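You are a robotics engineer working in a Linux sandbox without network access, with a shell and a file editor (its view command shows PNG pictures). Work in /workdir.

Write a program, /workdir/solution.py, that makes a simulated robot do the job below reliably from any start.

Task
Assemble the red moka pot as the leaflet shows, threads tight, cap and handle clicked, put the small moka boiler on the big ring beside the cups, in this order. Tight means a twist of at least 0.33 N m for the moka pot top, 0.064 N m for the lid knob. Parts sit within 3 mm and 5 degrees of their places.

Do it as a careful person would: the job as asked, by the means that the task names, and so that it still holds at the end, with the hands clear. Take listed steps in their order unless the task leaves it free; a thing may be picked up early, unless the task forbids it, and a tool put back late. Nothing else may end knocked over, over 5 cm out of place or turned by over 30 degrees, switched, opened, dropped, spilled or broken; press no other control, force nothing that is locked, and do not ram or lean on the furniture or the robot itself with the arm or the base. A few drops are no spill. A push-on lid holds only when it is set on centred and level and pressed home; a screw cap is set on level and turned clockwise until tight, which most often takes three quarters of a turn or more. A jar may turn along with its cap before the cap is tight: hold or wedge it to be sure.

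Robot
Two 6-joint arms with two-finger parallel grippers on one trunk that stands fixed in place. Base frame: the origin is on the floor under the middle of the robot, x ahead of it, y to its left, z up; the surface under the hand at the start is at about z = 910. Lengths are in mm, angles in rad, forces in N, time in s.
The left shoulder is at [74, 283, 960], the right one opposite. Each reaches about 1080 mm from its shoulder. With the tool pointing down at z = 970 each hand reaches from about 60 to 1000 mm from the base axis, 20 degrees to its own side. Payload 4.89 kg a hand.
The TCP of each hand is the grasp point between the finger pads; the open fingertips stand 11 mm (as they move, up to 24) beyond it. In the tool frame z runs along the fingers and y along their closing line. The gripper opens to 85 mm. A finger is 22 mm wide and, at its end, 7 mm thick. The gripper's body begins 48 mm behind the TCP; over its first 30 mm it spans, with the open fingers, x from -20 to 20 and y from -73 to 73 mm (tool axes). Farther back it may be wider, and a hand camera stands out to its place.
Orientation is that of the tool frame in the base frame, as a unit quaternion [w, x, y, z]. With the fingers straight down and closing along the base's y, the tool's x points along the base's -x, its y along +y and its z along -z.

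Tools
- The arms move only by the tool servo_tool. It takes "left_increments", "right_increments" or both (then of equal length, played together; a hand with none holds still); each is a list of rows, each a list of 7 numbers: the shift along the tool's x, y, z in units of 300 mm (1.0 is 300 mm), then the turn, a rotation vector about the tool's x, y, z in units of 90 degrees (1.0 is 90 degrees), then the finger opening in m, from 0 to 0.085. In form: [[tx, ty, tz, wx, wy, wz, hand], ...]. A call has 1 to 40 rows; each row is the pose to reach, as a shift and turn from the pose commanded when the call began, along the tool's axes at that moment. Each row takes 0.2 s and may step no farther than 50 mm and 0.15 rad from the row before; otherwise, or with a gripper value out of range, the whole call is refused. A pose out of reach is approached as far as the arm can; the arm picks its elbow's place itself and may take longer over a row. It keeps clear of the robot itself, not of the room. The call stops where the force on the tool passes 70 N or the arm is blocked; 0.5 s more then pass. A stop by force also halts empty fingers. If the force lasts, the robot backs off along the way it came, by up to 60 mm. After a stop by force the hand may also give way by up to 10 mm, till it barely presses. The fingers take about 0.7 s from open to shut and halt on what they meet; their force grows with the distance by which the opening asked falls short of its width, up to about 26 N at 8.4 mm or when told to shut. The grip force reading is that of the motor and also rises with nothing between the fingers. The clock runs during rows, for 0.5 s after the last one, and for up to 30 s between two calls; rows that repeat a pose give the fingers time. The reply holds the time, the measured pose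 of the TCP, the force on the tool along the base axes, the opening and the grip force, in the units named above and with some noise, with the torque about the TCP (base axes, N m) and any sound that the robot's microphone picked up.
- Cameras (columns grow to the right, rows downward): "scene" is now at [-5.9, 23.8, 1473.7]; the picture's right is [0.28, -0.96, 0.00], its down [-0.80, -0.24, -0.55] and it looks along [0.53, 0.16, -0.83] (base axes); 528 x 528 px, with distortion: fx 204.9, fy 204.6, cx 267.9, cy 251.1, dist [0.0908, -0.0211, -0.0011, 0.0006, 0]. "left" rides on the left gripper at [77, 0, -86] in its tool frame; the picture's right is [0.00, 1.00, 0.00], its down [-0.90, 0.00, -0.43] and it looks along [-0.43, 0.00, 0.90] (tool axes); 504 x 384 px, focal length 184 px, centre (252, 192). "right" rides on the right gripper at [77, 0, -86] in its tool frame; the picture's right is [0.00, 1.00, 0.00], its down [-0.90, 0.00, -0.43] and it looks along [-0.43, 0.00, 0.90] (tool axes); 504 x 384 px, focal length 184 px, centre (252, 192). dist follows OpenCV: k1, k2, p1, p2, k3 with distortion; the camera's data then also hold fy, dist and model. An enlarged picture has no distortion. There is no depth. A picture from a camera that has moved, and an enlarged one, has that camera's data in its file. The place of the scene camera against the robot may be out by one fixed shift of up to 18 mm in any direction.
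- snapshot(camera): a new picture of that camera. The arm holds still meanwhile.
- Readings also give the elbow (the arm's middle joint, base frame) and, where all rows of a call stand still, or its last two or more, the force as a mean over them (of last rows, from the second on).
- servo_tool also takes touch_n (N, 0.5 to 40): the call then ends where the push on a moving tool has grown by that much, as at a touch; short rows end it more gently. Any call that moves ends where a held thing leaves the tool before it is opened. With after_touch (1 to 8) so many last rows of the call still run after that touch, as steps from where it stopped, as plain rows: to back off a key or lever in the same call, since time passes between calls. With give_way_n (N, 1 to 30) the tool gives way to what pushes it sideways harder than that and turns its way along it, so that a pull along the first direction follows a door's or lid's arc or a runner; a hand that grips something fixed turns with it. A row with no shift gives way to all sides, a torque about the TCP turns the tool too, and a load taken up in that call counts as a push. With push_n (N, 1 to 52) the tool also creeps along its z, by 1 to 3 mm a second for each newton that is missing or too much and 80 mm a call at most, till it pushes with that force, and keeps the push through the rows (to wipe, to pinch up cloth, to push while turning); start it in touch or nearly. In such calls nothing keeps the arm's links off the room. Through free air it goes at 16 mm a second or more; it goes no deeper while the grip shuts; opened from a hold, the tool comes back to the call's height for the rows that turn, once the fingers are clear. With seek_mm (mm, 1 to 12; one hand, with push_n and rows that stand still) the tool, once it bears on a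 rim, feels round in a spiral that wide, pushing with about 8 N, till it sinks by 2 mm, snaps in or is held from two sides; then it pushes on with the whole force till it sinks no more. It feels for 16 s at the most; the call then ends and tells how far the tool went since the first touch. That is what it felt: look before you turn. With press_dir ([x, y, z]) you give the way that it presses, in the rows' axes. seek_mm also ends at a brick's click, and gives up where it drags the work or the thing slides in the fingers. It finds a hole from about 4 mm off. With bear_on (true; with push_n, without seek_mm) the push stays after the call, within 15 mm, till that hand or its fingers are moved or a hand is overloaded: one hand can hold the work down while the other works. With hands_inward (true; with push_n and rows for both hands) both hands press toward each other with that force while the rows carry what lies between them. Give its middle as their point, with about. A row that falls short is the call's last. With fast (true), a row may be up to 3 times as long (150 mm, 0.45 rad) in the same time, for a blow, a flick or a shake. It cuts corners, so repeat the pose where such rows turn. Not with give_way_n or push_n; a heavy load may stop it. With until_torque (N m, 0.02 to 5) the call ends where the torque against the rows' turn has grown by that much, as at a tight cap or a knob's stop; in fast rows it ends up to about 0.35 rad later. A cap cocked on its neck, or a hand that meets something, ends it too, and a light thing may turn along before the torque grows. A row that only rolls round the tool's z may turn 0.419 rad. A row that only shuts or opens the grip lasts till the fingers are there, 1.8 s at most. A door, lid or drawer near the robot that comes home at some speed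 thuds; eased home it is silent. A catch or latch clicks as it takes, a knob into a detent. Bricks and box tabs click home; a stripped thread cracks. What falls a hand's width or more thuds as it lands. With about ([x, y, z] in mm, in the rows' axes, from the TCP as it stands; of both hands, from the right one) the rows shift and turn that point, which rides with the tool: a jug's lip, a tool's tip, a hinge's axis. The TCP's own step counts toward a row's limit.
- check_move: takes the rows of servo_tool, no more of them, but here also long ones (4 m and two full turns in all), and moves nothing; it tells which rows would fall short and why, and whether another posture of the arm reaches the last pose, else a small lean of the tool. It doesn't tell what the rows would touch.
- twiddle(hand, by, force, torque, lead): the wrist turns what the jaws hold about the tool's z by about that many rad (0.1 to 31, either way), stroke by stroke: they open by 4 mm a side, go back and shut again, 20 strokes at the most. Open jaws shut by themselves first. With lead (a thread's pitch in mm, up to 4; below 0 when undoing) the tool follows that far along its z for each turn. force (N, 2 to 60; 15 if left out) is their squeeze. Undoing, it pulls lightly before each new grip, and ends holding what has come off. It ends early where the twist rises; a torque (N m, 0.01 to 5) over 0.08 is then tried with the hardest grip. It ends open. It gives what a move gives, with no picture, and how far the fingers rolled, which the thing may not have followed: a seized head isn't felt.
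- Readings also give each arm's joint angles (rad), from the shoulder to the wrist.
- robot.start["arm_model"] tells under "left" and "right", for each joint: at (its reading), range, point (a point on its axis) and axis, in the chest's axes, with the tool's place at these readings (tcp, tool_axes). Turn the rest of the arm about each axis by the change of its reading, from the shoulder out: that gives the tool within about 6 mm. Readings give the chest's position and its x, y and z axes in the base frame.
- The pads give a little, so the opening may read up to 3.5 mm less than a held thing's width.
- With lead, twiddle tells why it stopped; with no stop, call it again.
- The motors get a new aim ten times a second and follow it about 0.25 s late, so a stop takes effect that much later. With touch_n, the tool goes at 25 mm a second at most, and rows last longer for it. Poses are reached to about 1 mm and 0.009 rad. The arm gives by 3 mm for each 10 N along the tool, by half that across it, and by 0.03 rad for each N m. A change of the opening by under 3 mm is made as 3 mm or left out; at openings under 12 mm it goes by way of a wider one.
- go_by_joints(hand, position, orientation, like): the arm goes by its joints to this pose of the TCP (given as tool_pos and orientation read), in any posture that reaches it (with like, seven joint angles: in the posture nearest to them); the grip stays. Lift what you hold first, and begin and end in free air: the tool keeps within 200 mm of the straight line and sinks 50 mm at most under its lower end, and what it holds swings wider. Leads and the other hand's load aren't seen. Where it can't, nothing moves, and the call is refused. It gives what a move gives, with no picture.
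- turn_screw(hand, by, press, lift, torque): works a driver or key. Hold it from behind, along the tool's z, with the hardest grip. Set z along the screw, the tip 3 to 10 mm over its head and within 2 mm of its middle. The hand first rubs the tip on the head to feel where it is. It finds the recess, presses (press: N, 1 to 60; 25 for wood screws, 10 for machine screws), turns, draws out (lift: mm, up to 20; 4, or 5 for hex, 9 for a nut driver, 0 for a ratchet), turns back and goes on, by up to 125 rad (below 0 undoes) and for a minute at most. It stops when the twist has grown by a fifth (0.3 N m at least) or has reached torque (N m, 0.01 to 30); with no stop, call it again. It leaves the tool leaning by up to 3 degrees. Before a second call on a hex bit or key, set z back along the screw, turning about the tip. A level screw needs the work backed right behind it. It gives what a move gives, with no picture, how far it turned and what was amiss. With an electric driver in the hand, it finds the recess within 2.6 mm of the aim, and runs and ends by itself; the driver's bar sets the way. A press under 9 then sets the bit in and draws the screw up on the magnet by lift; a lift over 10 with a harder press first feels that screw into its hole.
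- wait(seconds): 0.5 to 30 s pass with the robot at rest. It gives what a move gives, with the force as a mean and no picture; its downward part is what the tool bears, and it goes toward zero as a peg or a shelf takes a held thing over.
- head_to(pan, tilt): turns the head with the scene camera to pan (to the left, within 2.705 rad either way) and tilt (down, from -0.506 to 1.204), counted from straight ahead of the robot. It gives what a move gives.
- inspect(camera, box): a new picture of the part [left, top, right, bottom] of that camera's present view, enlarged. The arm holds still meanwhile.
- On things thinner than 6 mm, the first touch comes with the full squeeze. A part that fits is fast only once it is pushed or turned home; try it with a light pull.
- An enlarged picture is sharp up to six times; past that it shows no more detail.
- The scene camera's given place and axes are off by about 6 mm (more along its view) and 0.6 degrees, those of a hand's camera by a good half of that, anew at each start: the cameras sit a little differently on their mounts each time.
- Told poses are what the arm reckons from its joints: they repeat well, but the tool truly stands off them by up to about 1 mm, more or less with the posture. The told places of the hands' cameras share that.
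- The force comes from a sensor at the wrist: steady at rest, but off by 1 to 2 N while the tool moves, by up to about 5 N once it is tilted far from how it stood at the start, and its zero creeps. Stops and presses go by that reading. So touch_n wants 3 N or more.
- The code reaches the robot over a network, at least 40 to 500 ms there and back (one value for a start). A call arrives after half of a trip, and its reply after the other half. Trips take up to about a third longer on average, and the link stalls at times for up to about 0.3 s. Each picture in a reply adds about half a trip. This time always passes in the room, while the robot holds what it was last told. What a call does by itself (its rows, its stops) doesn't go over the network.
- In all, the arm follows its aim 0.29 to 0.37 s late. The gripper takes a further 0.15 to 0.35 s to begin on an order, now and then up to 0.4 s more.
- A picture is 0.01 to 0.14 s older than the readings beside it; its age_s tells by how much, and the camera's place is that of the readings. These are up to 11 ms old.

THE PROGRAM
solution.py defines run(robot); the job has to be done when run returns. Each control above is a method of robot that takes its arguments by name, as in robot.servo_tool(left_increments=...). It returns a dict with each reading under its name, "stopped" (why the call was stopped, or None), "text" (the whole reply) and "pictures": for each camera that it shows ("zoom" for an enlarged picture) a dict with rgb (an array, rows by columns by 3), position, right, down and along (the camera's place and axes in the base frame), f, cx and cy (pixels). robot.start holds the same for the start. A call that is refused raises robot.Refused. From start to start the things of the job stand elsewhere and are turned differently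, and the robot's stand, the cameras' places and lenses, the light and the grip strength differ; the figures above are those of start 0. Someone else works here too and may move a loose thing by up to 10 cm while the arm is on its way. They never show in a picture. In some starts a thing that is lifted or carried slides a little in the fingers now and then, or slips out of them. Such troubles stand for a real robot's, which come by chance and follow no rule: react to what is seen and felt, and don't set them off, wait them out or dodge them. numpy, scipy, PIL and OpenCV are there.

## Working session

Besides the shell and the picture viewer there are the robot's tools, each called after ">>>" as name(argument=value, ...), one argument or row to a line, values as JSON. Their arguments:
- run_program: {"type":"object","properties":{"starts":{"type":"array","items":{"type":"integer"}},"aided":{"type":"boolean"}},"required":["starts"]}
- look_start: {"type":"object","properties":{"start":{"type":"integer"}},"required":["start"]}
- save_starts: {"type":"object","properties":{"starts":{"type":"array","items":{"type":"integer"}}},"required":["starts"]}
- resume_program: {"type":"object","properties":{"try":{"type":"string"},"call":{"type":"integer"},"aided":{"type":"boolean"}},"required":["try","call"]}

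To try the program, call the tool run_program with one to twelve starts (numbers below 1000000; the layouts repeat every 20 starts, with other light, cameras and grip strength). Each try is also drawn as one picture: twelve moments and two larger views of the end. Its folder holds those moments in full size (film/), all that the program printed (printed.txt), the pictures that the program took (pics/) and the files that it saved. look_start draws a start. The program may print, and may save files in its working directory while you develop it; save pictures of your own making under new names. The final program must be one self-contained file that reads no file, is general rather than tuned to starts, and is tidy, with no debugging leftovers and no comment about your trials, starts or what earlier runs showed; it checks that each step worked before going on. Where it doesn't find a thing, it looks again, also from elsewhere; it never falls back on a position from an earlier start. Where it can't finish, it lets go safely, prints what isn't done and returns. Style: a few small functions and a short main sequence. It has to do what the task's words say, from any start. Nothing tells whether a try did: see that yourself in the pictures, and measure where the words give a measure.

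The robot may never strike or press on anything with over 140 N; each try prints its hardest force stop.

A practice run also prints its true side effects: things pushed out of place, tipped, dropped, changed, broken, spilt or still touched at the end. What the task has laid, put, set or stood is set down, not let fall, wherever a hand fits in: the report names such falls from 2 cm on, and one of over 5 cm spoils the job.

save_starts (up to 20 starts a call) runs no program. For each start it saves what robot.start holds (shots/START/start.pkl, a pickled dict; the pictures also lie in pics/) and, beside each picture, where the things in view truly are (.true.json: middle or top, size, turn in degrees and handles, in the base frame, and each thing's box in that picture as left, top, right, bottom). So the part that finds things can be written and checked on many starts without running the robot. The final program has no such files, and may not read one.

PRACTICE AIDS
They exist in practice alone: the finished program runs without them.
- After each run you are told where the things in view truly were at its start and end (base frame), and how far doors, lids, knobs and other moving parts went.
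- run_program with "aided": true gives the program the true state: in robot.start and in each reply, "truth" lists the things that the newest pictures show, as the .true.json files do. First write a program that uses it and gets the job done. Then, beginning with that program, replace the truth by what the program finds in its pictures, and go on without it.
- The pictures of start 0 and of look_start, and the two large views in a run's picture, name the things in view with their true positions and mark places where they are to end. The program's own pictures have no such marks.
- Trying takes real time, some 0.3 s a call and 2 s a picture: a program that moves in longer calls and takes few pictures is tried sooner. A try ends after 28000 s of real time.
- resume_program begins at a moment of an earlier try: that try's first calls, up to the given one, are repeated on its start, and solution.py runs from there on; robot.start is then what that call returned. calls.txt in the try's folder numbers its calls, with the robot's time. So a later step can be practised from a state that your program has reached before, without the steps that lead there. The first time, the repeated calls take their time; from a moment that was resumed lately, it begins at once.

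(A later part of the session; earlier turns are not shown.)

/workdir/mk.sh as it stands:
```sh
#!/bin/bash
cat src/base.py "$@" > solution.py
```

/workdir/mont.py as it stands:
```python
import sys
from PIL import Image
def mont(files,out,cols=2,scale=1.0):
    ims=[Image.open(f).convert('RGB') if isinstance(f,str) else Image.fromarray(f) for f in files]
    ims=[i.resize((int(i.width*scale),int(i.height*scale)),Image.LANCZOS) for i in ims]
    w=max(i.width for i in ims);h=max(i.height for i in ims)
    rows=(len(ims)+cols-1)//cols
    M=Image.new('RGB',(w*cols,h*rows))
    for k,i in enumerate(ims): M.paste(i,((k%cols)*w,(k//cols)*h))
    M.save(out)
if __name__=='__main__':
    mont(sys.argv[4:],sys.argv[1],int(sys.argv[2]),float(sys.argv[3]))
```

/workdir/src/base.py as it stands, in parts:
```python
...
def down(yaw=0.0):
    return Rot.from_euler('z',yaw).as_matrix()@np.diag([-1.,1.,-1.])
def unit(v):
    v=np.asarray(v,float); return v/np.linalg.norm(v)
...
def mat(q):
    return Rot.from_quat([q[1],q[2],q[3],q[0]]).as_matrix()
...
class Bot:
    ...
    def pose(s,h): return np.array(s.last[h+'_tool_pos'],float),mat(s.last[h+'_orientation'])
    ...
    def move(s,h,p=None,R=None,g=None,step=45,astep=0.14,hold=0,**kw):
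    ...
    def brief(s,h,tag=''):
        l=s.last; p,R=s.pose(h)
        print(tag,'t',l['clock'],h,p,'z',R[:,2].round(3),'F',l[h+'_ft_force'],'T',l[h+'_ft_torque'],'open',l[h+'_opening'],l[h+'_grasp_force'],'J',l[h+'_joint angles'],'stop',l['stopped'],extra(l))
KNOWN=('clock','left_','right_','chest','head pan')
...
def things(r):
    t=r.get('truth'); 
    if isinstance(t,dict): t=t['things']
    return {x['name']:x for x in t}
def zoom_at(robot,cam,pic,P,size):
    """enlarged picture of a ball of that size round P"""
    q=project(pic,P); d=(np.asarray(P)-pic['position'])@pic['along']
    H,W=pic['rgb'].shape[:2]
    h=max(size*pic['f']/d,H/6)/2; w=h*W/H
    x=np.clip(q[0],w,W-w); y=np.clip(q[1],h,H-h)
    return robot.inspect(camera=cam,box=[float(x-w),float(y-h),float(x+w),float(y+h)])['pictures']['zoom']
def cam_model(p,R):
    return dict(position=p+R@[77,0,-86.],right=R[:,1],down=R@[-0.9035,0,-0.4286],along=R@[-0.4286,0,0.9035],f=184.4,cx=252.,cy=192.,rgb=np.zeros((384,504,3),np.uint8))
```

View /tmp/m.png

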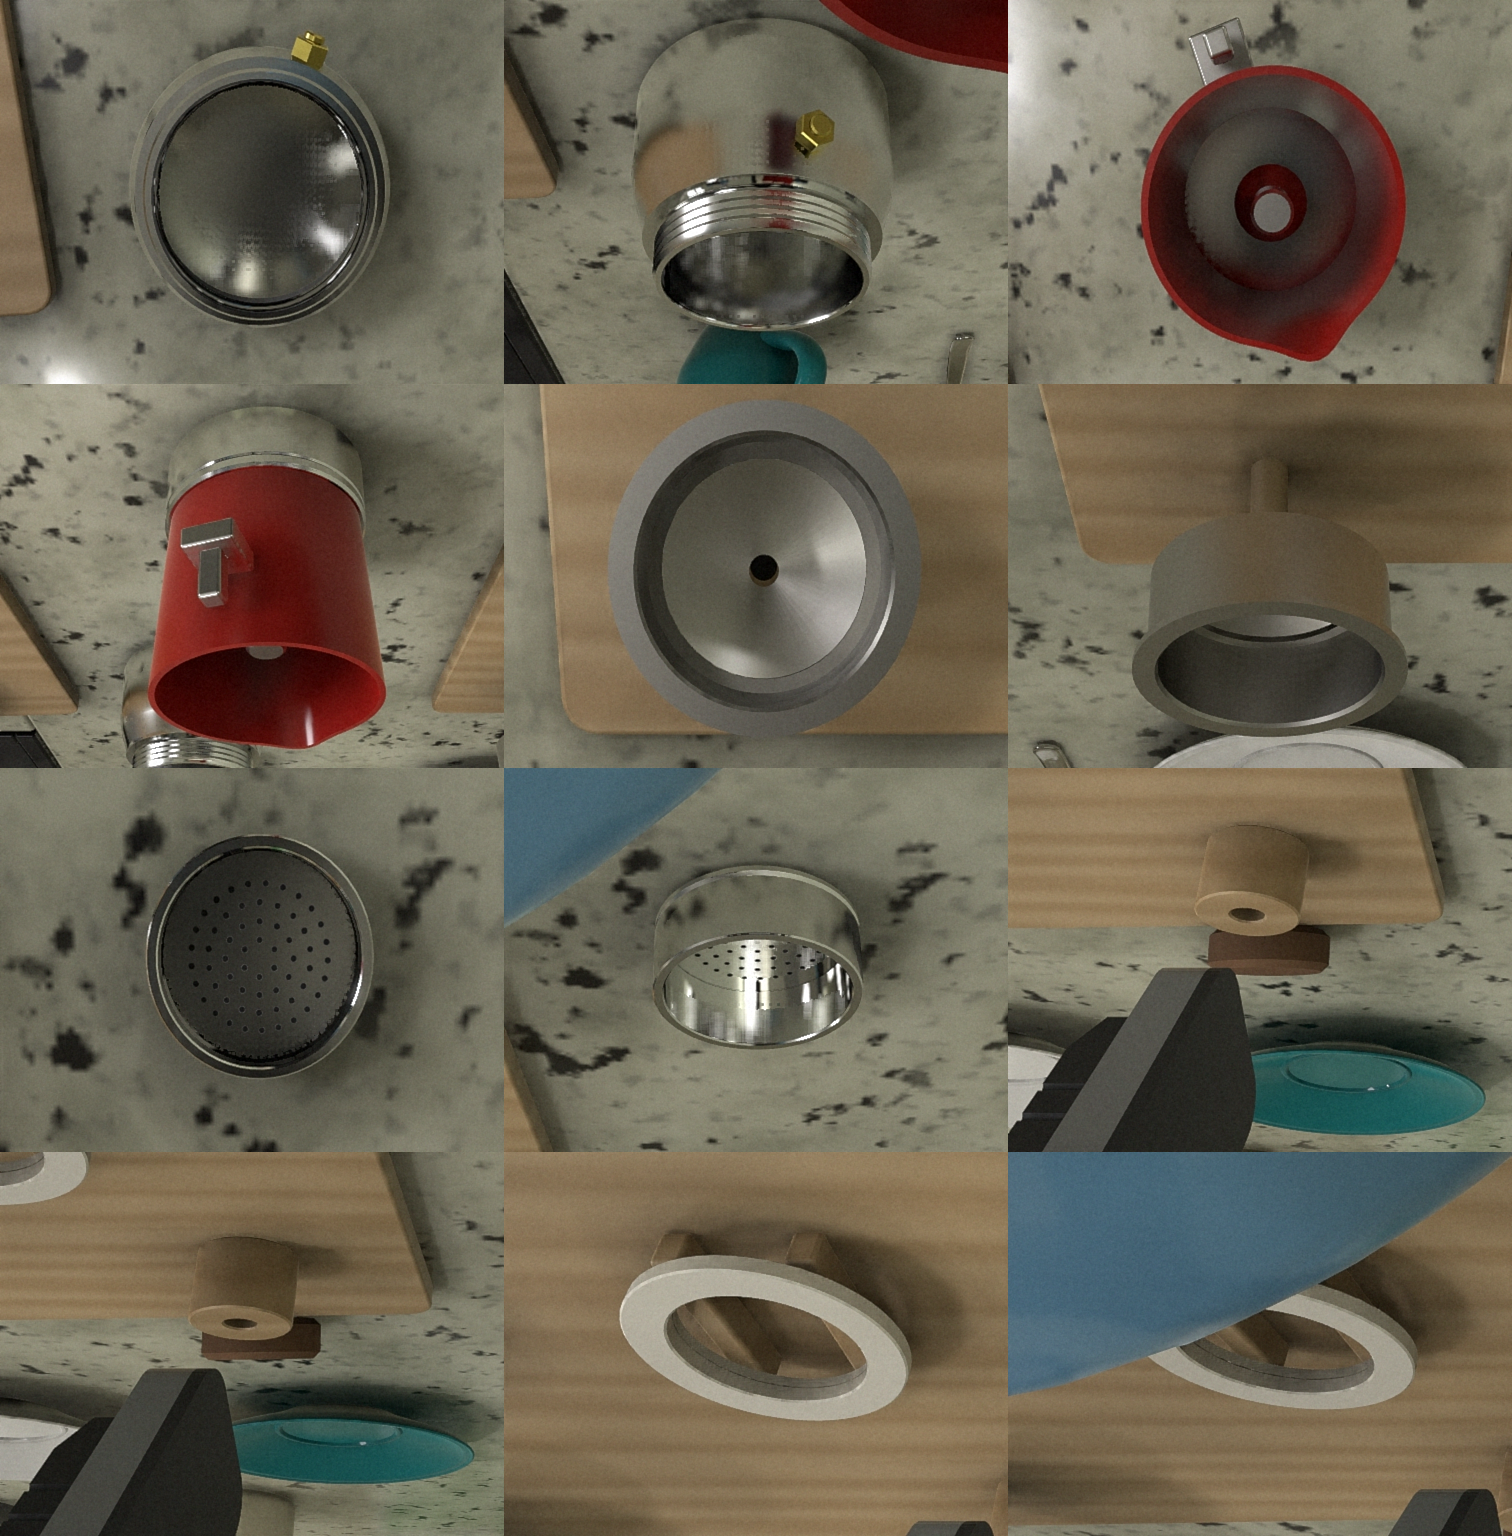

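View /tmp/m2.png

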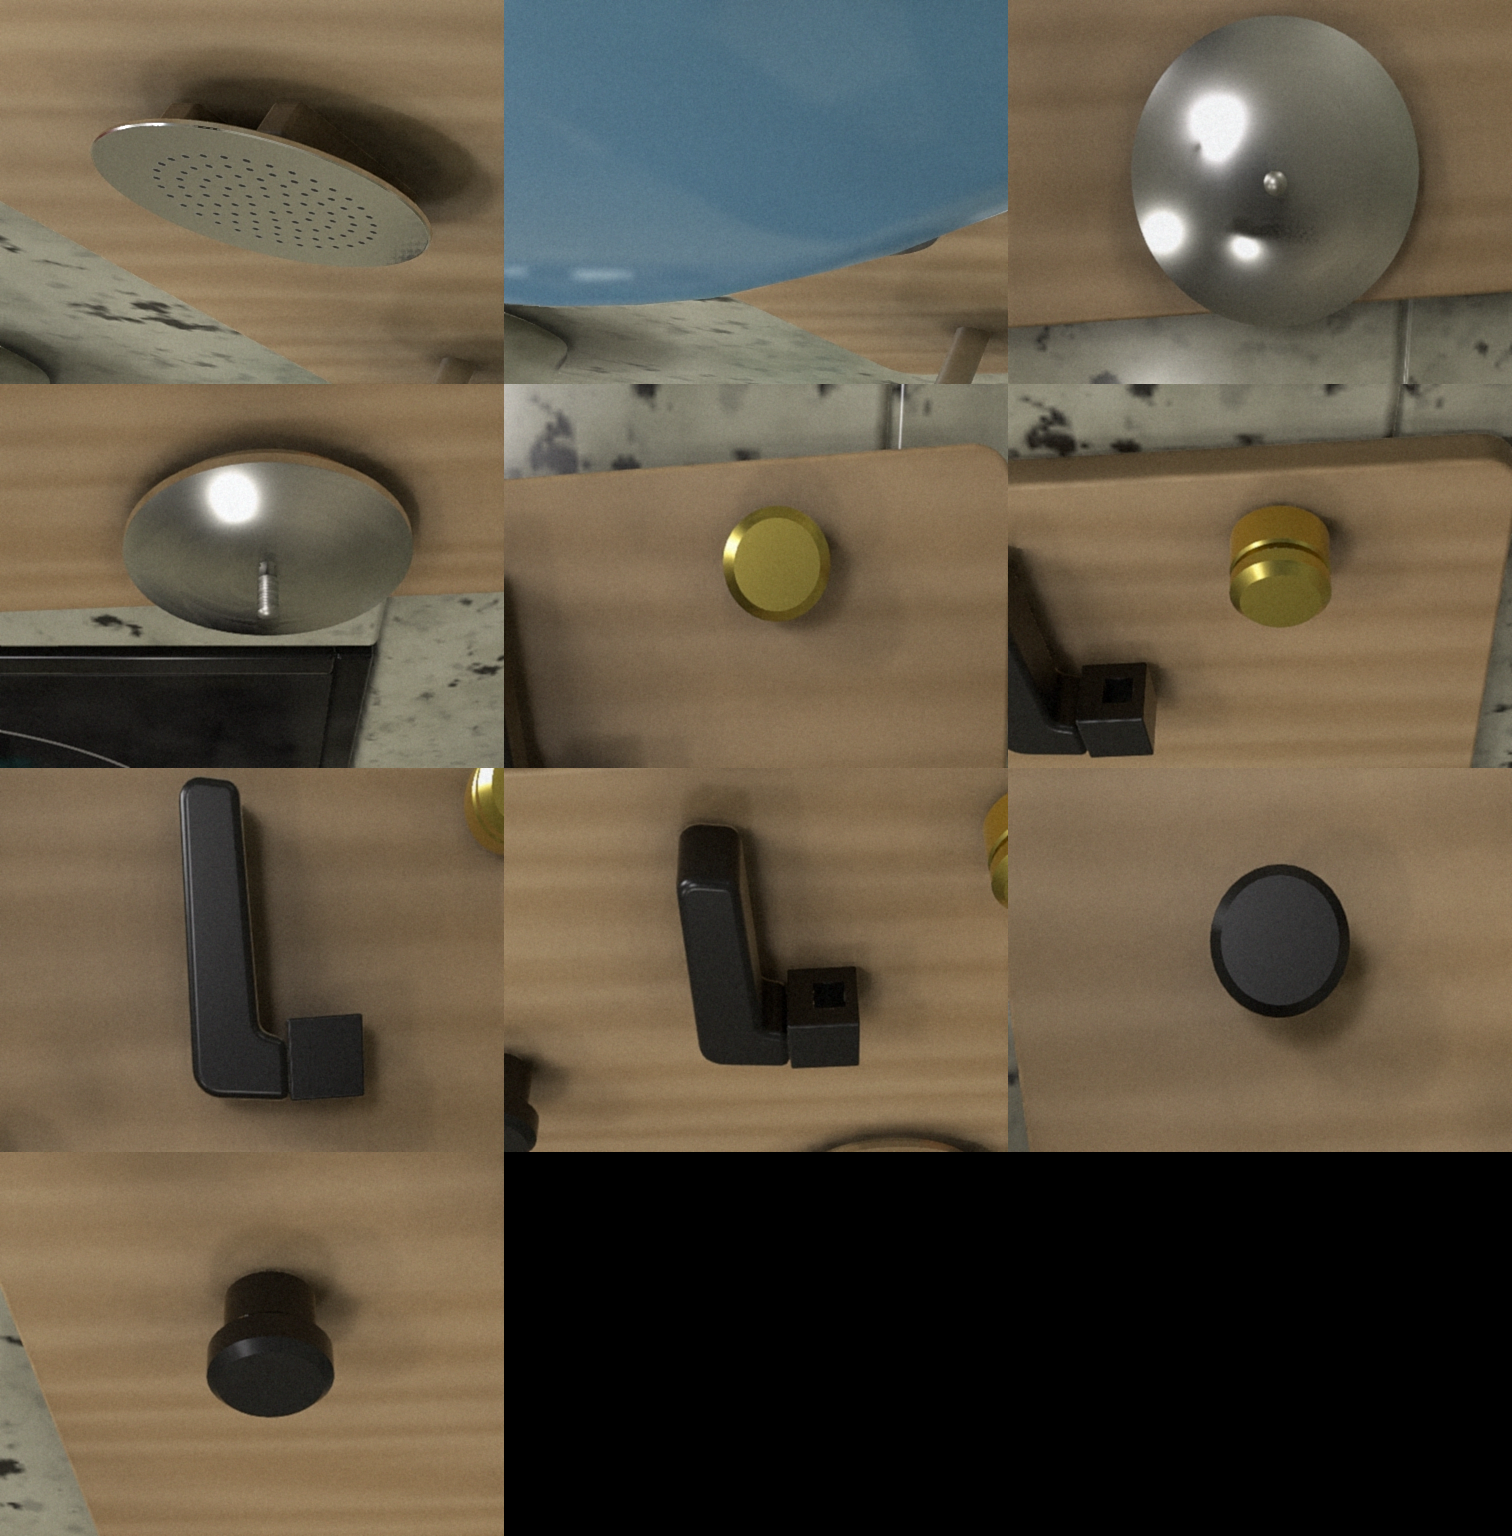

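```bash
cd /workdir; cat >> src/base.py <<'E'
Z=np.array([0,0,1.])
def ik(h,p,R):
    s=1 if h=='right' else -1
    M=np.array([1,s,1.]); p=np.asarray(p)*M; z=R[:,2]*M; x=R[:,0]*M
    base=np.array([60,-420,960.])
    W=p-242*z-base; rho=np.hypot(W[0],W[1])
    if rho<140: return None
    j0=np.arctan2(W[1],W[0])-np.arcsin(127/rho)
    ex=np.array([np.cos(j0),np.sin(j0),0]); ey=np.cross(Z,ex)
    e5=unit(np.cross(z,ey)); K=W-100*e5-127*ey
    a,b=K@ex,K[2]; c=(a*a+b*b-425**2-392**2)/(2*425*392)
    if abs(c)>1: return None
    j3=np.arccos(c); j1=np.arctan2(a,b)-np.arctan2(392*np.sin(j3),425+392*c)
    j4=j1+j3+np.arctan2(e5[2],e5@ex); j5=np.arccos(-z@ey)
    j6=np.arctan2(-x@np.cross(z,e5),-x@e5)
    return np.array([j0,j1,j3,j4,j5,j6]),(K+base)*M
E
python3 - <<'E'
import sys; sys.path.insert(0,'src')
from base import *
print(ik('left',[546,334,1213.3],down()),'[-0.099, -0.023, 0.0, 1.414, 1.388, 1.571, -0.098]')
print(ik('right',[380.2,-76.1,1242.1],down()),'[0.532, -0.066, 0.0, 1.379, 1.312, 1.571, 0.532]')
z=unit([0.6,0.03,-0.8]); y=unit(np.cross(z,[-0.8,0,-0.6])); R=np.c_[np.cross(y,z),y,z]
print(ik('left',[307.5,523.1,1027.3],R),'[-1.991, -1.274, 0.0, 2.416, 0.876, 0.981, -2.059]')
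E
```

```text
(array([-0.09, -0.02,  1.41,  1.39,  1.57, -0.09]), array([ 435.57,  452.04, 1455.3 ])) [-0.099, -0.023, 0.0, 1.414, 1.388, 1.571, -0.098]
(array([ 0.55, -0.06,  1.38,  1.31,  1.57,  0.55]), array([ 360.91, -236.59, 1484.1 ])) [0.532, -0.066, 0.0, 1.379, 1.312, 1.571, 0.532]
(array([-1.89, -1.25,  2.44,  1.  ,  2.19, -1.94]), array([  71.96,  383.23, 1240.09])) [-1.991, -1.274, 0.0, 2.416, 0.876, 0.981, -2.059]
```

```bash
cd /workdir; sed -i 's/127\/rho/134\/rho/; s/-127\*ey/-134*ey/; s/j5=np.arccos(-z@ey)/j5=np.arccos(z@ey)/' src/base.py
cat > src/t3.py <<'E'
def run(robot):
    b=Bot(robot); T=things(robot.start)
    b.move('right',[450,-250,1250]); b.brief('right','big')
    for i in range(2): b.last=robot.wait(seconds=0.5); print(b.pose('right')[0])
    for d in ([0.3,0,0],[0.3,0,0],[0,0.3,0],[0,0.3,0],[0,0,-0.3],[-1,0,0],[0,-1,0],[0,0,1],[0,0,-50],[0,0,50]):
        b.move('right',b.cmd['right'][0]+d); e=b.pose('right')[0]-b.cmd['right'][0]
        b.last=robot.wait(seconds=0.5); print(d,e,b.pose('right')[0]-b.cmd['right'][0],b.last['right_orientation'])
    b.move('right',[450,-350,1300])
    robot.head_to(pan=0,tilt=0.1)
    for yaw,g in ((0,85),(0,0),(np.pi/2,40),(np.pi,40)):
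        b.move('left',[520,0,1380],down(np.pi/2)); b.move('left',R=down(yaw),g=g,hold=5)
        r=robot.snapshot(camera='scene')
        zoom_at(robot,'scene',r['pictures']['scene'],[520,0,1480],300)
    b.move('left',[520,0,1380],down(np.pi/2))
    b.move('left',[500,540,1100],down(0),g=85)
    for g in (85,70,55,40,20,0):
        b.move('left',[500,540,950],g=g,hold=4)
        b.move('left',[500,540,900],touch_n=4,step=5); b.brief('left',f'touch {g}')
        b.last=robot.wait(seconds=0.5); print(b.pose('left')[0],b.last['left_ft_force'])
        b.move('left',[500,540,950])
    b.move('left',[550,330,1150],g=85,hold=4)
    robot.snapshot(camera='left')
    b.move('left',g=40,hold=4)
    robot.snapshot(camera='left')
    b.move('left',g=0,hold=4)
    robot.snapshot(camera='left')
E
./mk.sh src/t3.py
```

```text
(no output)
```

>>> run_program(
  starts=[0],
  aided=true,
)

```text
start 0: the program ran to its end; ended at 111 s after 73 calls; force stops 0; side effects: none; picture: runs/007_start0/film.png
truly, at the start (base frame, mm): small moka boiler middle [510.0, 81.0, 939.0], turned -110.0 degrees; moka pot funnel middle [510.0, 247.0, 944.0], turned -165.0 degrees; sieve insert middle [381.0, 521.0, 918.0], turned 60.0 degrees; coffee pad middle [558.0, 404.0, 921.0], turned -91.0 degrees; rubber gasket middle [406.0, 381.0, 929.0], turned -90.0 degrees; filter disc middle [406.0, 281.0, 928.0], turned -90.0 degrees; moka pot lid middle [520.0, -54.0, 930.0], turned -67.0 degrees; moka pot top middle [371.0, 111.0, 950.0], turned -161.0 degrees; splash cap middle [378.0, -41.0, 926.0], turned 20.0 degrees; moka pot handle middle [406.0, -89.0, 926.0], turned -86.0 degrees; lid knob middle [458.0, -157.0, 928.0], turned -13.0 degrees; big ring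 beside the cups top [745.0, -195.0, 912.0], turned -90.0 degrees; long beech board middle [451.0, 331.0, 924.0], turned -90.0 degrees; saucer middle [680.0, 260.0, 918.0], turned -90.0 degrees; short beech board middle [459.0, -99.0, 914.0], turned -86.0 degrees; saucer middle [700.0, 400.0, 918.0], turned -90.0 degrees
truly, at the end (base frame, mm): small moka boiler middle [510.0, 81.0, 939.0], turned -110.0 degrees; moka pot funnel middle [510.0, 247.0, 944.0], turned -165.0 degrees; coffee pad middle [558.0, 404.0, 921.0], turned -91.0 degrees; rubber gasket middle [406.0, 381.0, 929.0], turned -90.0 degrees; filter disc middle [406.0, 281.0, 928.0], turned -90.0 degrees; moka pot lid middle [520.0, -54.0, 930.0], turned -67.0 degrees; moka pot top middle [371.0, 111.0, 950.0], turned -161.0 degrees; splash cap middle [378.0, -41.0, 926.0], turned 20.0 degrees; moka pot handle middle [406.0, -89.0, 926.0], turned -86.0 degrees; lid knob middle [458.0, -157.0, 928.0], turned -13.0 degrees; big ring beside the cups top [745.0, -195.0, 912.0], turned -90.0 degrees; long beech board middle [451.0, 331.0, 924.0], turned -90.0 degrees; saucer middle [680.0, 260.0, 918.0], turned -90.0 degrees; saucer middle [700.0, 400.0, 918.0], turned -90.0 degrees; kitchen scale tare button middle [664.0, 535.0, 929.0], slid to -0.0 (shut 0.0, open 2.0); moka pot leaflet middle [441.0, -502.0, 1043.0], turned -98.0 degrees
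truly, parts that move: kitchen scale tare button slides from 0 (shut) to 2 (open) mm: -0 at the start, -0 to -0 on the way, -0 at the end; pantry cupboard drawer slides from 0 (shut) to 475 (open) mm: 0 at the start, 0 to 0 on the way, 0 at the end
uch as was asked; the commanded pose now lies on the row's line, as far along as the tool got
[500.  540.7 925.6] [-0.2, -0.8, 0.9]
touch 55 t 81.1 left [499.5 539.9 929.4] z [ 0. -0. -1.] F [-0.5, -1.2, 1.9] T [0.08, -0.03, 0.02] open 55.4 0.1 J [-0.567, 0.016, 0.0, 2.131, 2.143, 1.566, -1.141] stop stopped in row 6 (left hand): the force on the tool changed by as much as was asked; the commanded pose now lies on the row's line, as far along as the tool got left joints allow a turn about the tool's z of: [1.92, -4.189] | stopped in row 6 (left hand): the force on the tool changed by as much as was asked; the commanded pose now lies on the row's line, as far along as the tool got
[499.6 540.2 929.5] [-0.3, -0.5, 1.2]
touch 40 t 87.4 left [500.5 540.2 932.1] z [ 0. -0. -1.] F [-0.2, -0.7, 1.4] T [0.02, -0.04, 0.0] open 40.6 0.1 J [-0.567, 0.014, 0.0, 2.124, 2.136, 1.566, -1.14] stop stopped in row 6 (left hand): the force on the tool changed by as much as was asked; the commanded pose now lies on the row's line, as far along as the tool got left joints allow a turn about the tool's z of: [1.92, -4.189] | stopped in row 6 (left hand): the force on the tool changed by as much as was asked; the commanded pose now lies on the row's line, as far along as the tool got
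[500.6 540.3 932.1] [0.1, -0.5, 0.8]
touch 20 t 93.8 left [499.9 540.7 933.6] z [ 0. -0. -1.] F [0.0, -0.5, 1.3] T [0.0, 0.01, 0.01] open 20.3 0.1 J [-0.569, 0.01, 0.0, 2.122, 2.131, 1.566, -1.141] stop stopped in row 6 (left hand): the force on the tool changed by as much as was asked; the commanded pose now lies on the row's line, as far along as the tool got left joints allow a turn about the tool's z of: [1.92, -4.189] | stopped in row 6 (left hand): the force on the tool changed by as much as was asked; the commanded pose now lies on the row's line, as far along as the tool got
[499.9 540.8 933.6] [-0.3, -0.1, 0.5]
touch 0 t 100.0 left [499.9 539.6 933.4] z [ 0. -0. -1.] F [-0.3, -0.1, 1.8] T [0.01, 0.01, 0.01] open 0.0 18.2 J [-0.565, 0.01, 0.0, 2.124, 2.131, 1.566, -1.14] stop stopped in row 6 (left hand): the force on the tool changed by as much as was asked; the commanded pose now lies on the row's line, as far along as the tool got left joints allow a turn about the tool's z of: [1.92, -4.189] | stopped in row 6 (left hand): the force on the tool changed by as much as was asked; the commanded pose now lies on the row's line, as far along as the tool got
[499.8 539.6 933.4] [0.1, 0.3, 0.6]
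```

```bash
cd /workdir; R=$(ls -d runs/* | tail -1); python3 mont.py /tmp/m.png 4 0.75 $(ls $R/pics/*_zoom.png) $(ls $R/pics/*_left.png | tail -3)
```

```text
(no output)
```

View /tmp/m.png

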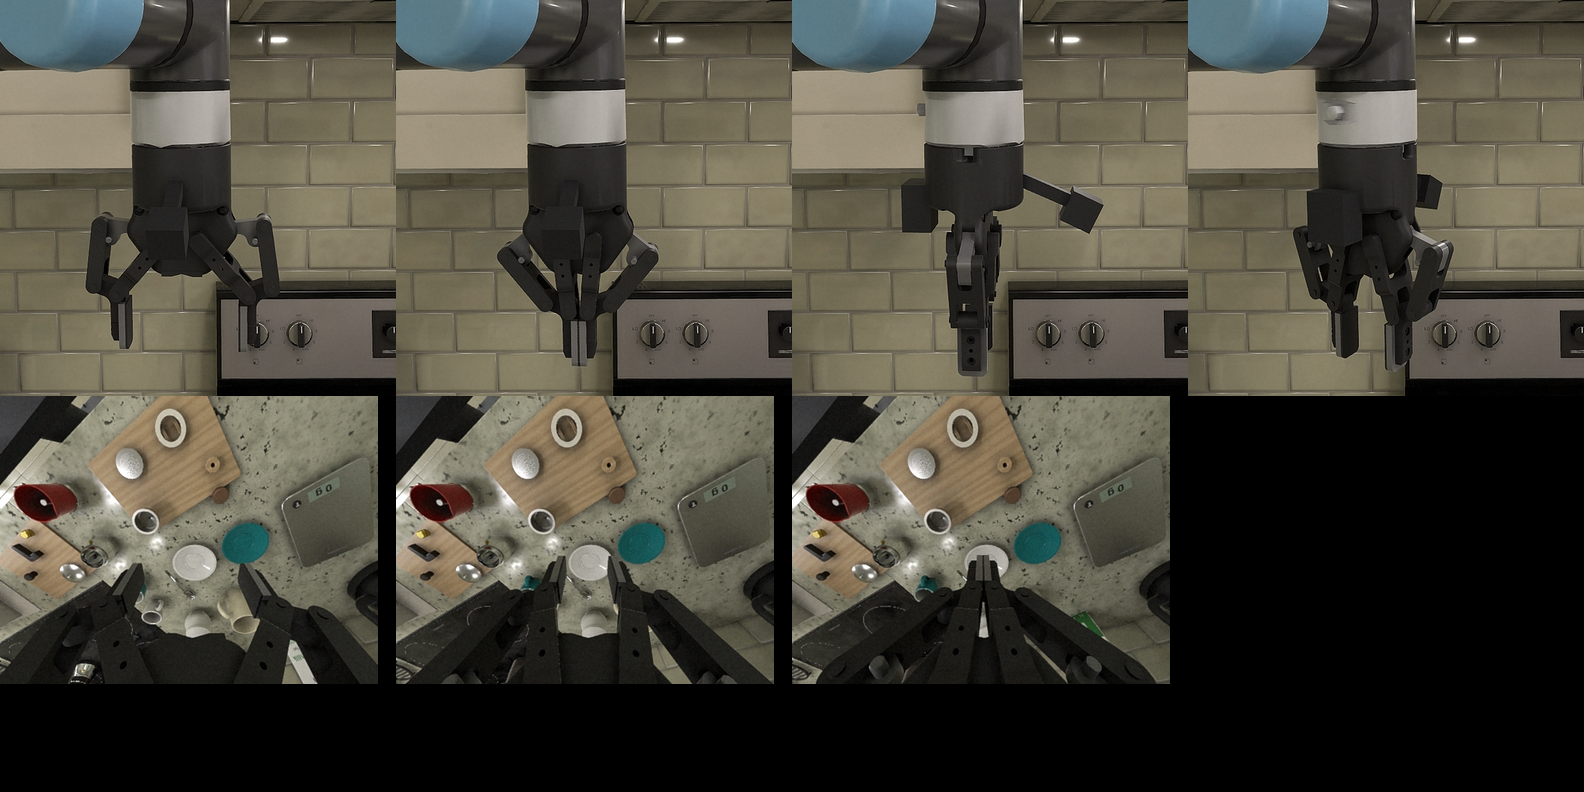

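```bash
cd /workdir; R=$(ls -d runs/* | tail -1); cut -c1-130 $R/printed.txt; cat $R/calls.txt | sed -n 24,44p | tr '\n' ';'; python3 mont.py /tmp/m.png 2 1.3 $(ls $R/pics/*_zoom.png | sed -n '1p;3p')
```

```text
big t 1.8 right [ 450.4 -250.1 1250.1] z [-0.  0. -1.] F [-0.1, 0.6, 0.0] T [-0.11, -0.05, -0.02] open 85.0 0.1 J [0.089, -0.169, 
[ 450.4 -250.  1250.1]
[ 450.4 -250.  1250.1]
[0.3, 0, 0] [0.1 0.  0.1] [0.1 0.  0.1] [0.0, 0.0, 1.0, 0.0]
[0.3, 0, 0] [-0.2  0.   0.1] [-0.2  0.   0.1] [0.0, 0.0, 1.0, 0.0]
[0, 0.3, 0] [ 0.2 -0.1 -0.1] [ 0.1 -0.2 -0.1] [0.0, 0.0, 1.0, 0.0]
[0, 0.3, 0] [ 0.1 -0.5 -0.1] [ 0.1 -0.5 -0.1] [0.0, 0.0, 1.0, 0.0]
[0, 0, -0.3] [ 0.1 -0.5  0.2] [ 0.1 -0.5  0.2] [0.0, 0.0, 1.0, 0.0]
[-1, 0, 0] [-0.3  0.3  0.3] [-0.3  0.3  0.2] [0.0, 0.0, 1.0, 0.0]
[0, -1, 0] [0.3 0.3 0.5] [0.3 0.4 0.4] [0.0, 0.0, 1.0, 0.0]
[0, 0, 1] [0.3 0.2 0.2] [0.3 0.2 0.3] [0.0, 0.0, 1.0, 0.0]
[0, 0, -50] [-0.1  0.2  0.2] [-0.2  0.2  0. ] [0.0, 0.0, 1.0, 0.0]
[0, 0, 50] [-0.3  0.2  0.1] [-0.4  0.2  0. ] [0.0, 0.0, 1.0, 0.0]
touch 85 t 66.8 left [798.9 482.2 937.6] z [ 0.01  0.   -1.  ] F [-0.1, -0.8, 1.1] T [0.08, 0.02, 0.01] open 85.0 0.0 J [-0.265, 0
[799.  482.4 937.7] [0.1, -0.5, 0.6]
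touch 70 t 74.6 left [500.  540.6 925.6] z [ 0.01 -0.01 -1.  ] F [-0.3, -0.9, 1.4] T [0.08, -0.05, 0.01] open 70.6 0.2 J [-0.571, 
[500.  540.7 925.6] [-0.2, -0.8, 0.9]
touch 55 t 81.1 left [499.5 539.9 929.4] z [ 0. -0. -1.] F [-0.5, -1.2, 1.9] T [0.08, -0.03, 0.02] open 55.4 0.1 J [-0.567, 0.016,
[499.6 540.2 929.5] [-0.3, -0.5, 1.2]
touch 40 t 87.4 left [500.5 540.2 932.1] z [ 0. -0. -1.] F [-0.2, -0.7, 1.4] T [0.02, -0.04, 0.0] open 40.6 0.1 J [-0.567, 0.014, 
[500.6 540.3 932.1] [0.1, -0.5, 0.8]
touch 20 t 93.8 left [499.9 540.7 933.6] z [ 0. -0. -1.] F [0.0, -0.5, 1.3] T [0.0, 0.01, 0.01] open 20.3 0.1 J [-0.569, 0.01, 0.0
[499.9 540.8 933.6] [-0.3, -0.1, 0.5]
touch 0 t 100.0 left [499.9 539.6 933.4] z [ 0. -0. -1.] F [-0.3, -0.1, 1.8] T [0.01, 0.01, 0.01] open 0.0 18.2 J [-0.565, 0.01, 0
[499.8 539.6 933.4] [0.1, 0.3, 0.6]
24 27.8 s servo_tool;25 29.6 s head_to;26 33.1 s servo_tool;27 37.4 s servo_tool;28 37.5 s snapshot;29 37.8 s inspect;30 41.1 s servo_tool;31 45.4 s servo_tool;32 45.5 s snapshot;33 45.7 s inspect;34 49.0 s servo_tool;35 51.7 s servo_tool;36 51.8 s snapshot;37 52.1 s inspect;38 53.2 s servo_tool;39 55.8 s servo_tool;40 56.0 s snapshot;41 56.2 s inspect;42 59.5 s servo_tool;43 63.2 s servo_tool;44 65.6 s servo_tool;
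```

```bash
cd /workdir; cat >> src/base.py <<'E'
def tip(g): return math.sqrt(57.1**2-((g-13)/2)**2)-33.4
def turn(v): return Rot.from_rotvec(v).as_matrix()
def rotvec(R): return Rot.from_matrix(R).as_rotvec()
def tilt_to(z,yaw=0):
    """down(yaw) tipped so that its z is z"""
    z=unit(z); a=np.cross(-Z,z); n=np.linalg.norm(a)
    return (turn(a/n*np.arctan2(n,-z[2])) if n>1e-9 else np.eye(3))@down(yaw)
class Arm:
    def __init__(s,robot,h):
        s.robot=robot; s.h=h; s.read(robot.start); s.g=min(85,s.opening)
    def read(s,r):
        h=s.h; s.r=r
        s.p=np.array(r[h+'_tool_pos'],float); s.R=mat(r[h+'_orientation']); s.F=np.array(r[h+'_ft_force']); s.T=np.array(r[h+'_ft_torque'])
        s.opening=r[h+'_opening']; s.J=r[h+'_joint angles']; return r
    def play(s,poses,**kw):
        rows=[[*(s.R.T@(p-s.p)/300),*(rotvec(s.R.T@R)/(np.pi/2)),g/1000] for p,R,g in poses]
        return s.read(s.robot.servo_tool(**{s.h+'_increments':rows},**kw))
    def go(s,p=None,R=None,g=None,step=45,astep=0.14,hold=0,**kw):
        p0,R0=s.p,s.R
        p=p0 if p is None else np.array(p,float); R=R0 if R is None else R
        s.g=s.g if g is None else g
        rv=rotvec(R0.T@R); spin=0
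        if np.linalg.norm(rv)>0.3:
            J=[ik(s.h,p0+(p-p0)*t,R0@turn(rv*t)) for t in np.linspace(0,1,12)]
            if any(j is None for j in J): print('UNREACHABLE',p)
            else:
                j6=np.unwrap([j[0][5] for j in J])
                if abs(j6[-1])>np.pi: spin=-2*np.pi*np.sign(j6[-1])*(1 if s.h=='right' else -1)
        ang=np.linalg.norm(rv+spin*Z)+(0.5*np.linalg.norm(rv[:2]) if spin else 0)
        n=max(1,math.ceil(np.linalg.norm(p-p0)/step),math.ceil(ang/astep))
        poses=[(p0+(p-p0)*k/n,R0@turn(rv*k/n)@turn(Z*spin*k/n),s.g) for k in range(1,n+1)]+[(p,R,s.g)]*hold
        m=20 if ang>2.8 else 40
        while poses:
            part,poses=poses[:m],poses[m:]
            if s.play(part,**kw)['stopped']: break
        return s.r
    def settle(s,p,R,tol=0.25,n=4):
        for i in range(n):
            s.go(p,R)
            if np.linalg.norm(s.p-p)<tol: break
    def grip(s,g,**kw):
        s.g=g; return s.play([(s.p,s.R,g)],**kw)
    def say(s,tag=''):
        e=' | '.join(x for x in s.r['text'].split('\n') if not x.startswith(KNOWN) and 'joints allow' not in x).replace('; the commanded pose now lies on the row\'s line, as far along as the tool got','').replace('the force on the tool changed by as much as was asked','touch')
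        print(tag,f"t{s.r['clock']}",s.h[0],s.p.round(1),'F',s.F,'T',s.T,'g',s.opening,s.r[s.h+'_grasp_force'],e)
    def cam(s): return cam_model(s.p,s.R)
    def zoom(s,P,size): return zoom_at(s.robot,s.h,s.cam(),P,size)
E
cat > src/t4.py <<'E'
def run(robot):
    L=Arm(robot,'left'); Rr=Arm(robot,'right'); T=things(robot.start)
    box=[110,0,394,216]
    for a,c,park in ((L,np.array([500,400,0]),[450,450,1300]),(Rr,np.array([480,0,0]),[450,-350,1300])):
        for z,yaws in ((1230,(0,1.5,-1.5)),(1080,(-2.2,0,2.2))):
            for yaw in yaws:
                a.go(c+Z*z,down(yaw),hold=1); robot.inspect(camera=a.h,box=box)
        for zz in ([0.4,0,-1],[-0.4,0,-1]):
            a.go(c+Z*1150-np.array([zz[0]*200,0,0]),tilt_to(zz),hold=1); robot.inspect(camera=a.h,box=box)
        a.go(park,down())
    robot.head_to(pan=0,tilt=0.2)
    sc=robot.snapshot(camera='scene')['pictures']['scene']
    for a,n,w,depth in ((L,'moka pot funnel',54,8),(L,'rubber gasket',54,8),(L,'filter disc',53,8),(L,'sieve insert',43,7),(L,'moka pot top',66,15),(L,'small moka boiler',55,10),(Rr,'splash cap',20,7),(Rr,'moka pot lid',68,23.5),(Rr,'lid knob',24,8)):
        c=np.array(T[n]['centre']); top=T[n]['foot_top_z'][1]; yaw=0
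        if n=='moka pot top': c[:2]+=7*np.array([np.cos(np.radians(19)),np.sin(np.radians(19))]); yaw=np.radians(19)
        if n=='small moka boiler': c[:2]+=[1,2]
        g=min(85,w+14); p=np.array([c[0],c[1],top-depth+tip(w)])
        a.go([*p[:2],1100],down(yaw),g=g); a.go(p+Z*12); a.go(p,step=10); a.grip(w-(4 if 'gasket' in n else 10)); a.say(n)
        a.go([*p[:2],1100]); 
        for zz in ([-0.2,0,-1],[-1.1,0,-1]):
            a.go([330,0,1410],tilt_to(zz),hold=1)
            zoom_at(robot,'scene',sc,a.p+a.R[:,2]*(tip(w)-depth+T[n]['size'][2]/2),max(T[n]['size'])*1.4)
        a.go([*p[:2],1100],down(yaw)); a.say('  back'); a.go(p+Z*8); a.go(p-Z*2,step=3,touch_n=3); a.grip(g); a.go([*p[:2],1100])
        if n=='small moka boiler': a.go([450,450,1300],down())
E
./mk.sh src/t4.py
```

```text
(no output)
```

>>> run_program(
  starts=[0],
  aided=true,
)

```text
start 0: the program ran to its end; ended at 267 s after 165 calls; force stops 0; side effects: none; picture: runs/008_start0/film.png
truly, at the start (base frame, mm): small moka boiler middle [510.0, 81.0, 939.0], turned -110.0 degrees; moka pot funnel middle [510.0, 247.0, 944.0], turned -165.0 degrees; sieve insert middle [381.0, 521.0, 918.0], turned 60.0 degrees; coffee pad middle [558.0, 404.0, 921.0], turned -91.0 degrees; rubber gasket middle [406.0, 381.0, 929.0], turned -90.0 degrees; filter disc middle [406.0, 281.0, 928.0], turned -90.0 degrees; moka pot lid middle [520.0, -54.0, 930.0], turned -67.0 degrees; moka pot top middle [371.0, 111.0, 950.0], turned -161.0 degrees; splash cap middle [378.0, -41.0, 926.0], turned 20.0 degrees; moka pot handle middle [406.0, -89.0, 926.0], turned -86.0 degrees; lid knob middle [458.0, -157.0, 928.0], turned -13.0 degrees; big ring beside the cups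 top [745.0, -195.0, 912.0], turned -90.0 degrees; long beech board middle [451.0, 331.0, 924.0], turned -90.0 degrees; saucer middle [680.0, 260.0, 918.0], turned -90.0 degrees; short beech board middle [459.0, -99.0, 914.0], turned -86.0 degrees; saucer middle [700.0, 400.0, 918.0], turned -90.0 degrees
truly, at the end (base frame, mm): small moka boiler middle [509.0, 84.0, 939.0], turned -110.0 degrees; moka pot funnel middle [511.0, 247.0, 944.0], turned -166.0 degrees; sieve insert middle [382.0, 522.0, 918.0], turned 57.0 degrees; coffee pad middle [558.0, 404.0, 921.0], turned -91.0 degrees; rubber gasket middle [405.0, 381.0, 929.0], turned -91.0 degrees; filter disc middle [407.0, 282.0, 928.0], turned -90.0 degrees; moka pot lid middle [520.0, -54.0, 930.0], turned -58.0 degrees; moka pot top middle [371.0, 111.0, 950.0], turned -161.0 degrees; splash cap middle [378.0, -41.0, 926.0], turned 20.0 degrees; moka pot handle middle [406.0, -89.0, 926.0], turned -86.0 degrees; lid knob middle [459.0, -157.0, 928.0], turned -13.0 degrees; big ring beside the cups top [745.0, -195.0, 912.0], turned -90.0 degrees; short beech board middle [459.0, -99.0, 914.0], turned -86.0 degrees; espresso cup middle [645.0, 80.0, 938.0], turned 150.0 degrees; moka pot leaflet middle [441.0, -502.0, 1043.0], turned -98.0 degrees; espresso cup middle [750.0, 70.0, 938.0], turned 110.0 degrees
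truly, parts that move: kitchen scale tare button slides from 0 (shut) to 2 (open) mm: -0 at the start, -0 to -0 on the way, -0 at the end; top cutlery unit drawer slides from 0 (shut) to 475 (open) mm: 0 at the start, 0 to 0 on the way, 0 at the end; pantry cupboard drawer slides from 0 (shut) to 475 (open) mm: 0 at the start, 0 to 0 on the way, 0 at the end
moka pot funnel t72.5 l [510.  246.2 982.3] F [ 0.5 -0.5  0.8] T [0.06 0.05 0.01] g 53.4 22.1 
UNREACHABLE [ 330.    0. 1410.]
  back t81.7 l [ 510.3  247.  1101. ] F [ 0.2 -1.1  0.6] T [0.16 0.   0.  ] g 53.4 22.5 
rubber gasket t94.1 l [406.4 380.9 943.7] F [0.  0.1 0.4] T [-0.04 -0.01  0.01] g 49.9 0.1 
UNREACHABLE [ 330.    0. 1410.]
  back t104.2 l [ 406.2  380.9 1099.7] F [-0.2  0.1  1. ] T [ 0.   -0.04  0.01] g 49.5 0.0 
filter disc t116.1 l [405.8 280.7 943.1] F [-0.5 -0.8  1. ] T [ 0.09 -0.07  0.  ] g 52.6 22.3 
UNREACHABLE [ 330.    0. 1410.]
  back t125.4 l [ 404.2  280.  1099.9] F [-0.4 -0.2 -0.3] T [ 0.02 -0.07  0.02] g 52.6 21.8 
sieve insert t138.4 l [380.7 520.9 941.4] F [-0.2 -0.7  0.3] T [ 0.09 -0.02  0.01] g 42.5 20.8 
UNREACHABLE [ 330.    0. 1410.]
  back t149.3 l [ 378.2  520.2 1100.8] F [ 0.3 -0.1 -0.4] T [0.02 0.01 0.  ] g 42.1 24.7 
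moka pot top t162.6 l [377.8 113.  993.4] F [-0.1  0.8  1. ] T [ 0.07 -0.01  0.01] g 66.7 24.6 
UNREACHABLE [ 330.    0. 1410.]
  back t170.9 l [ 375.6  113.5 1100.6] F [-0.1 -0.1 -1.9] T [ 0.02 -0.04  0.01] g 66.7 24.3 
small moka boiler t183.1 l [511.2  83.2 977.4] F [-0.3 -0.2  1.1] T [-0.03 -0.08  0.01] g 55.8 26.1 
UNREACHABLE [ 330.    0. 1410.]
  back t191.8 l [ 510.7   82.8 1099.8] F [-0.1 -0.4 -1.7] T [ 0.05 -0.04  0.  ] g 55.8 25.9 
splash cap t208.0 r [377.7 -41.2 950.6] F [0.1 0.3 0.9] T [-0.06 -0.01  0.03] g 19.5 21.9 
UNREACHABLE [ 330.    0. 1410.]
  back t216.8 r [ 377.8  -40.5 1100.6] F [ 0.5  0.2 -0.2] T [-0.06  0.04  0.02] g 19.5 22.1 
moka pot lid t229.6 r [520.2 -53.9 935.2] F [ 0.  -0.2  2.7] T [-0.03  0.01  0.01] g 67.9 21.5 
UNREACHABLE [ 330.    0. 1410.]
  back t239.1 r [ 518.7  -53.9 1099. ] F [-0.2  0.1 -0.3] T [-0.05 -0.05 -0.01] g 66.7 25.0 
lid knob t251.3 r [ 457.6 -156.7  954.2] F [0.3 0.2 0.1] T [-0.02  0.02  0.01] g 23.8 22.2 
UNREACHABLE [ 330.    0. 1410.]
  back t260.2 r [ 457.1 -156.9 1100.2] F [ 0.2  0.4 -0.2] T [-0.09  0.    0.05] g 23.8 21.7
```

```bash
cd /workdir; R=$(ls -d runs/* | tail -1); python3 mont.py /tmp/m.png 6 0.5 $(ls $R/pics/*_zoom.png | tail -18)
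```

```text
(no output)
```

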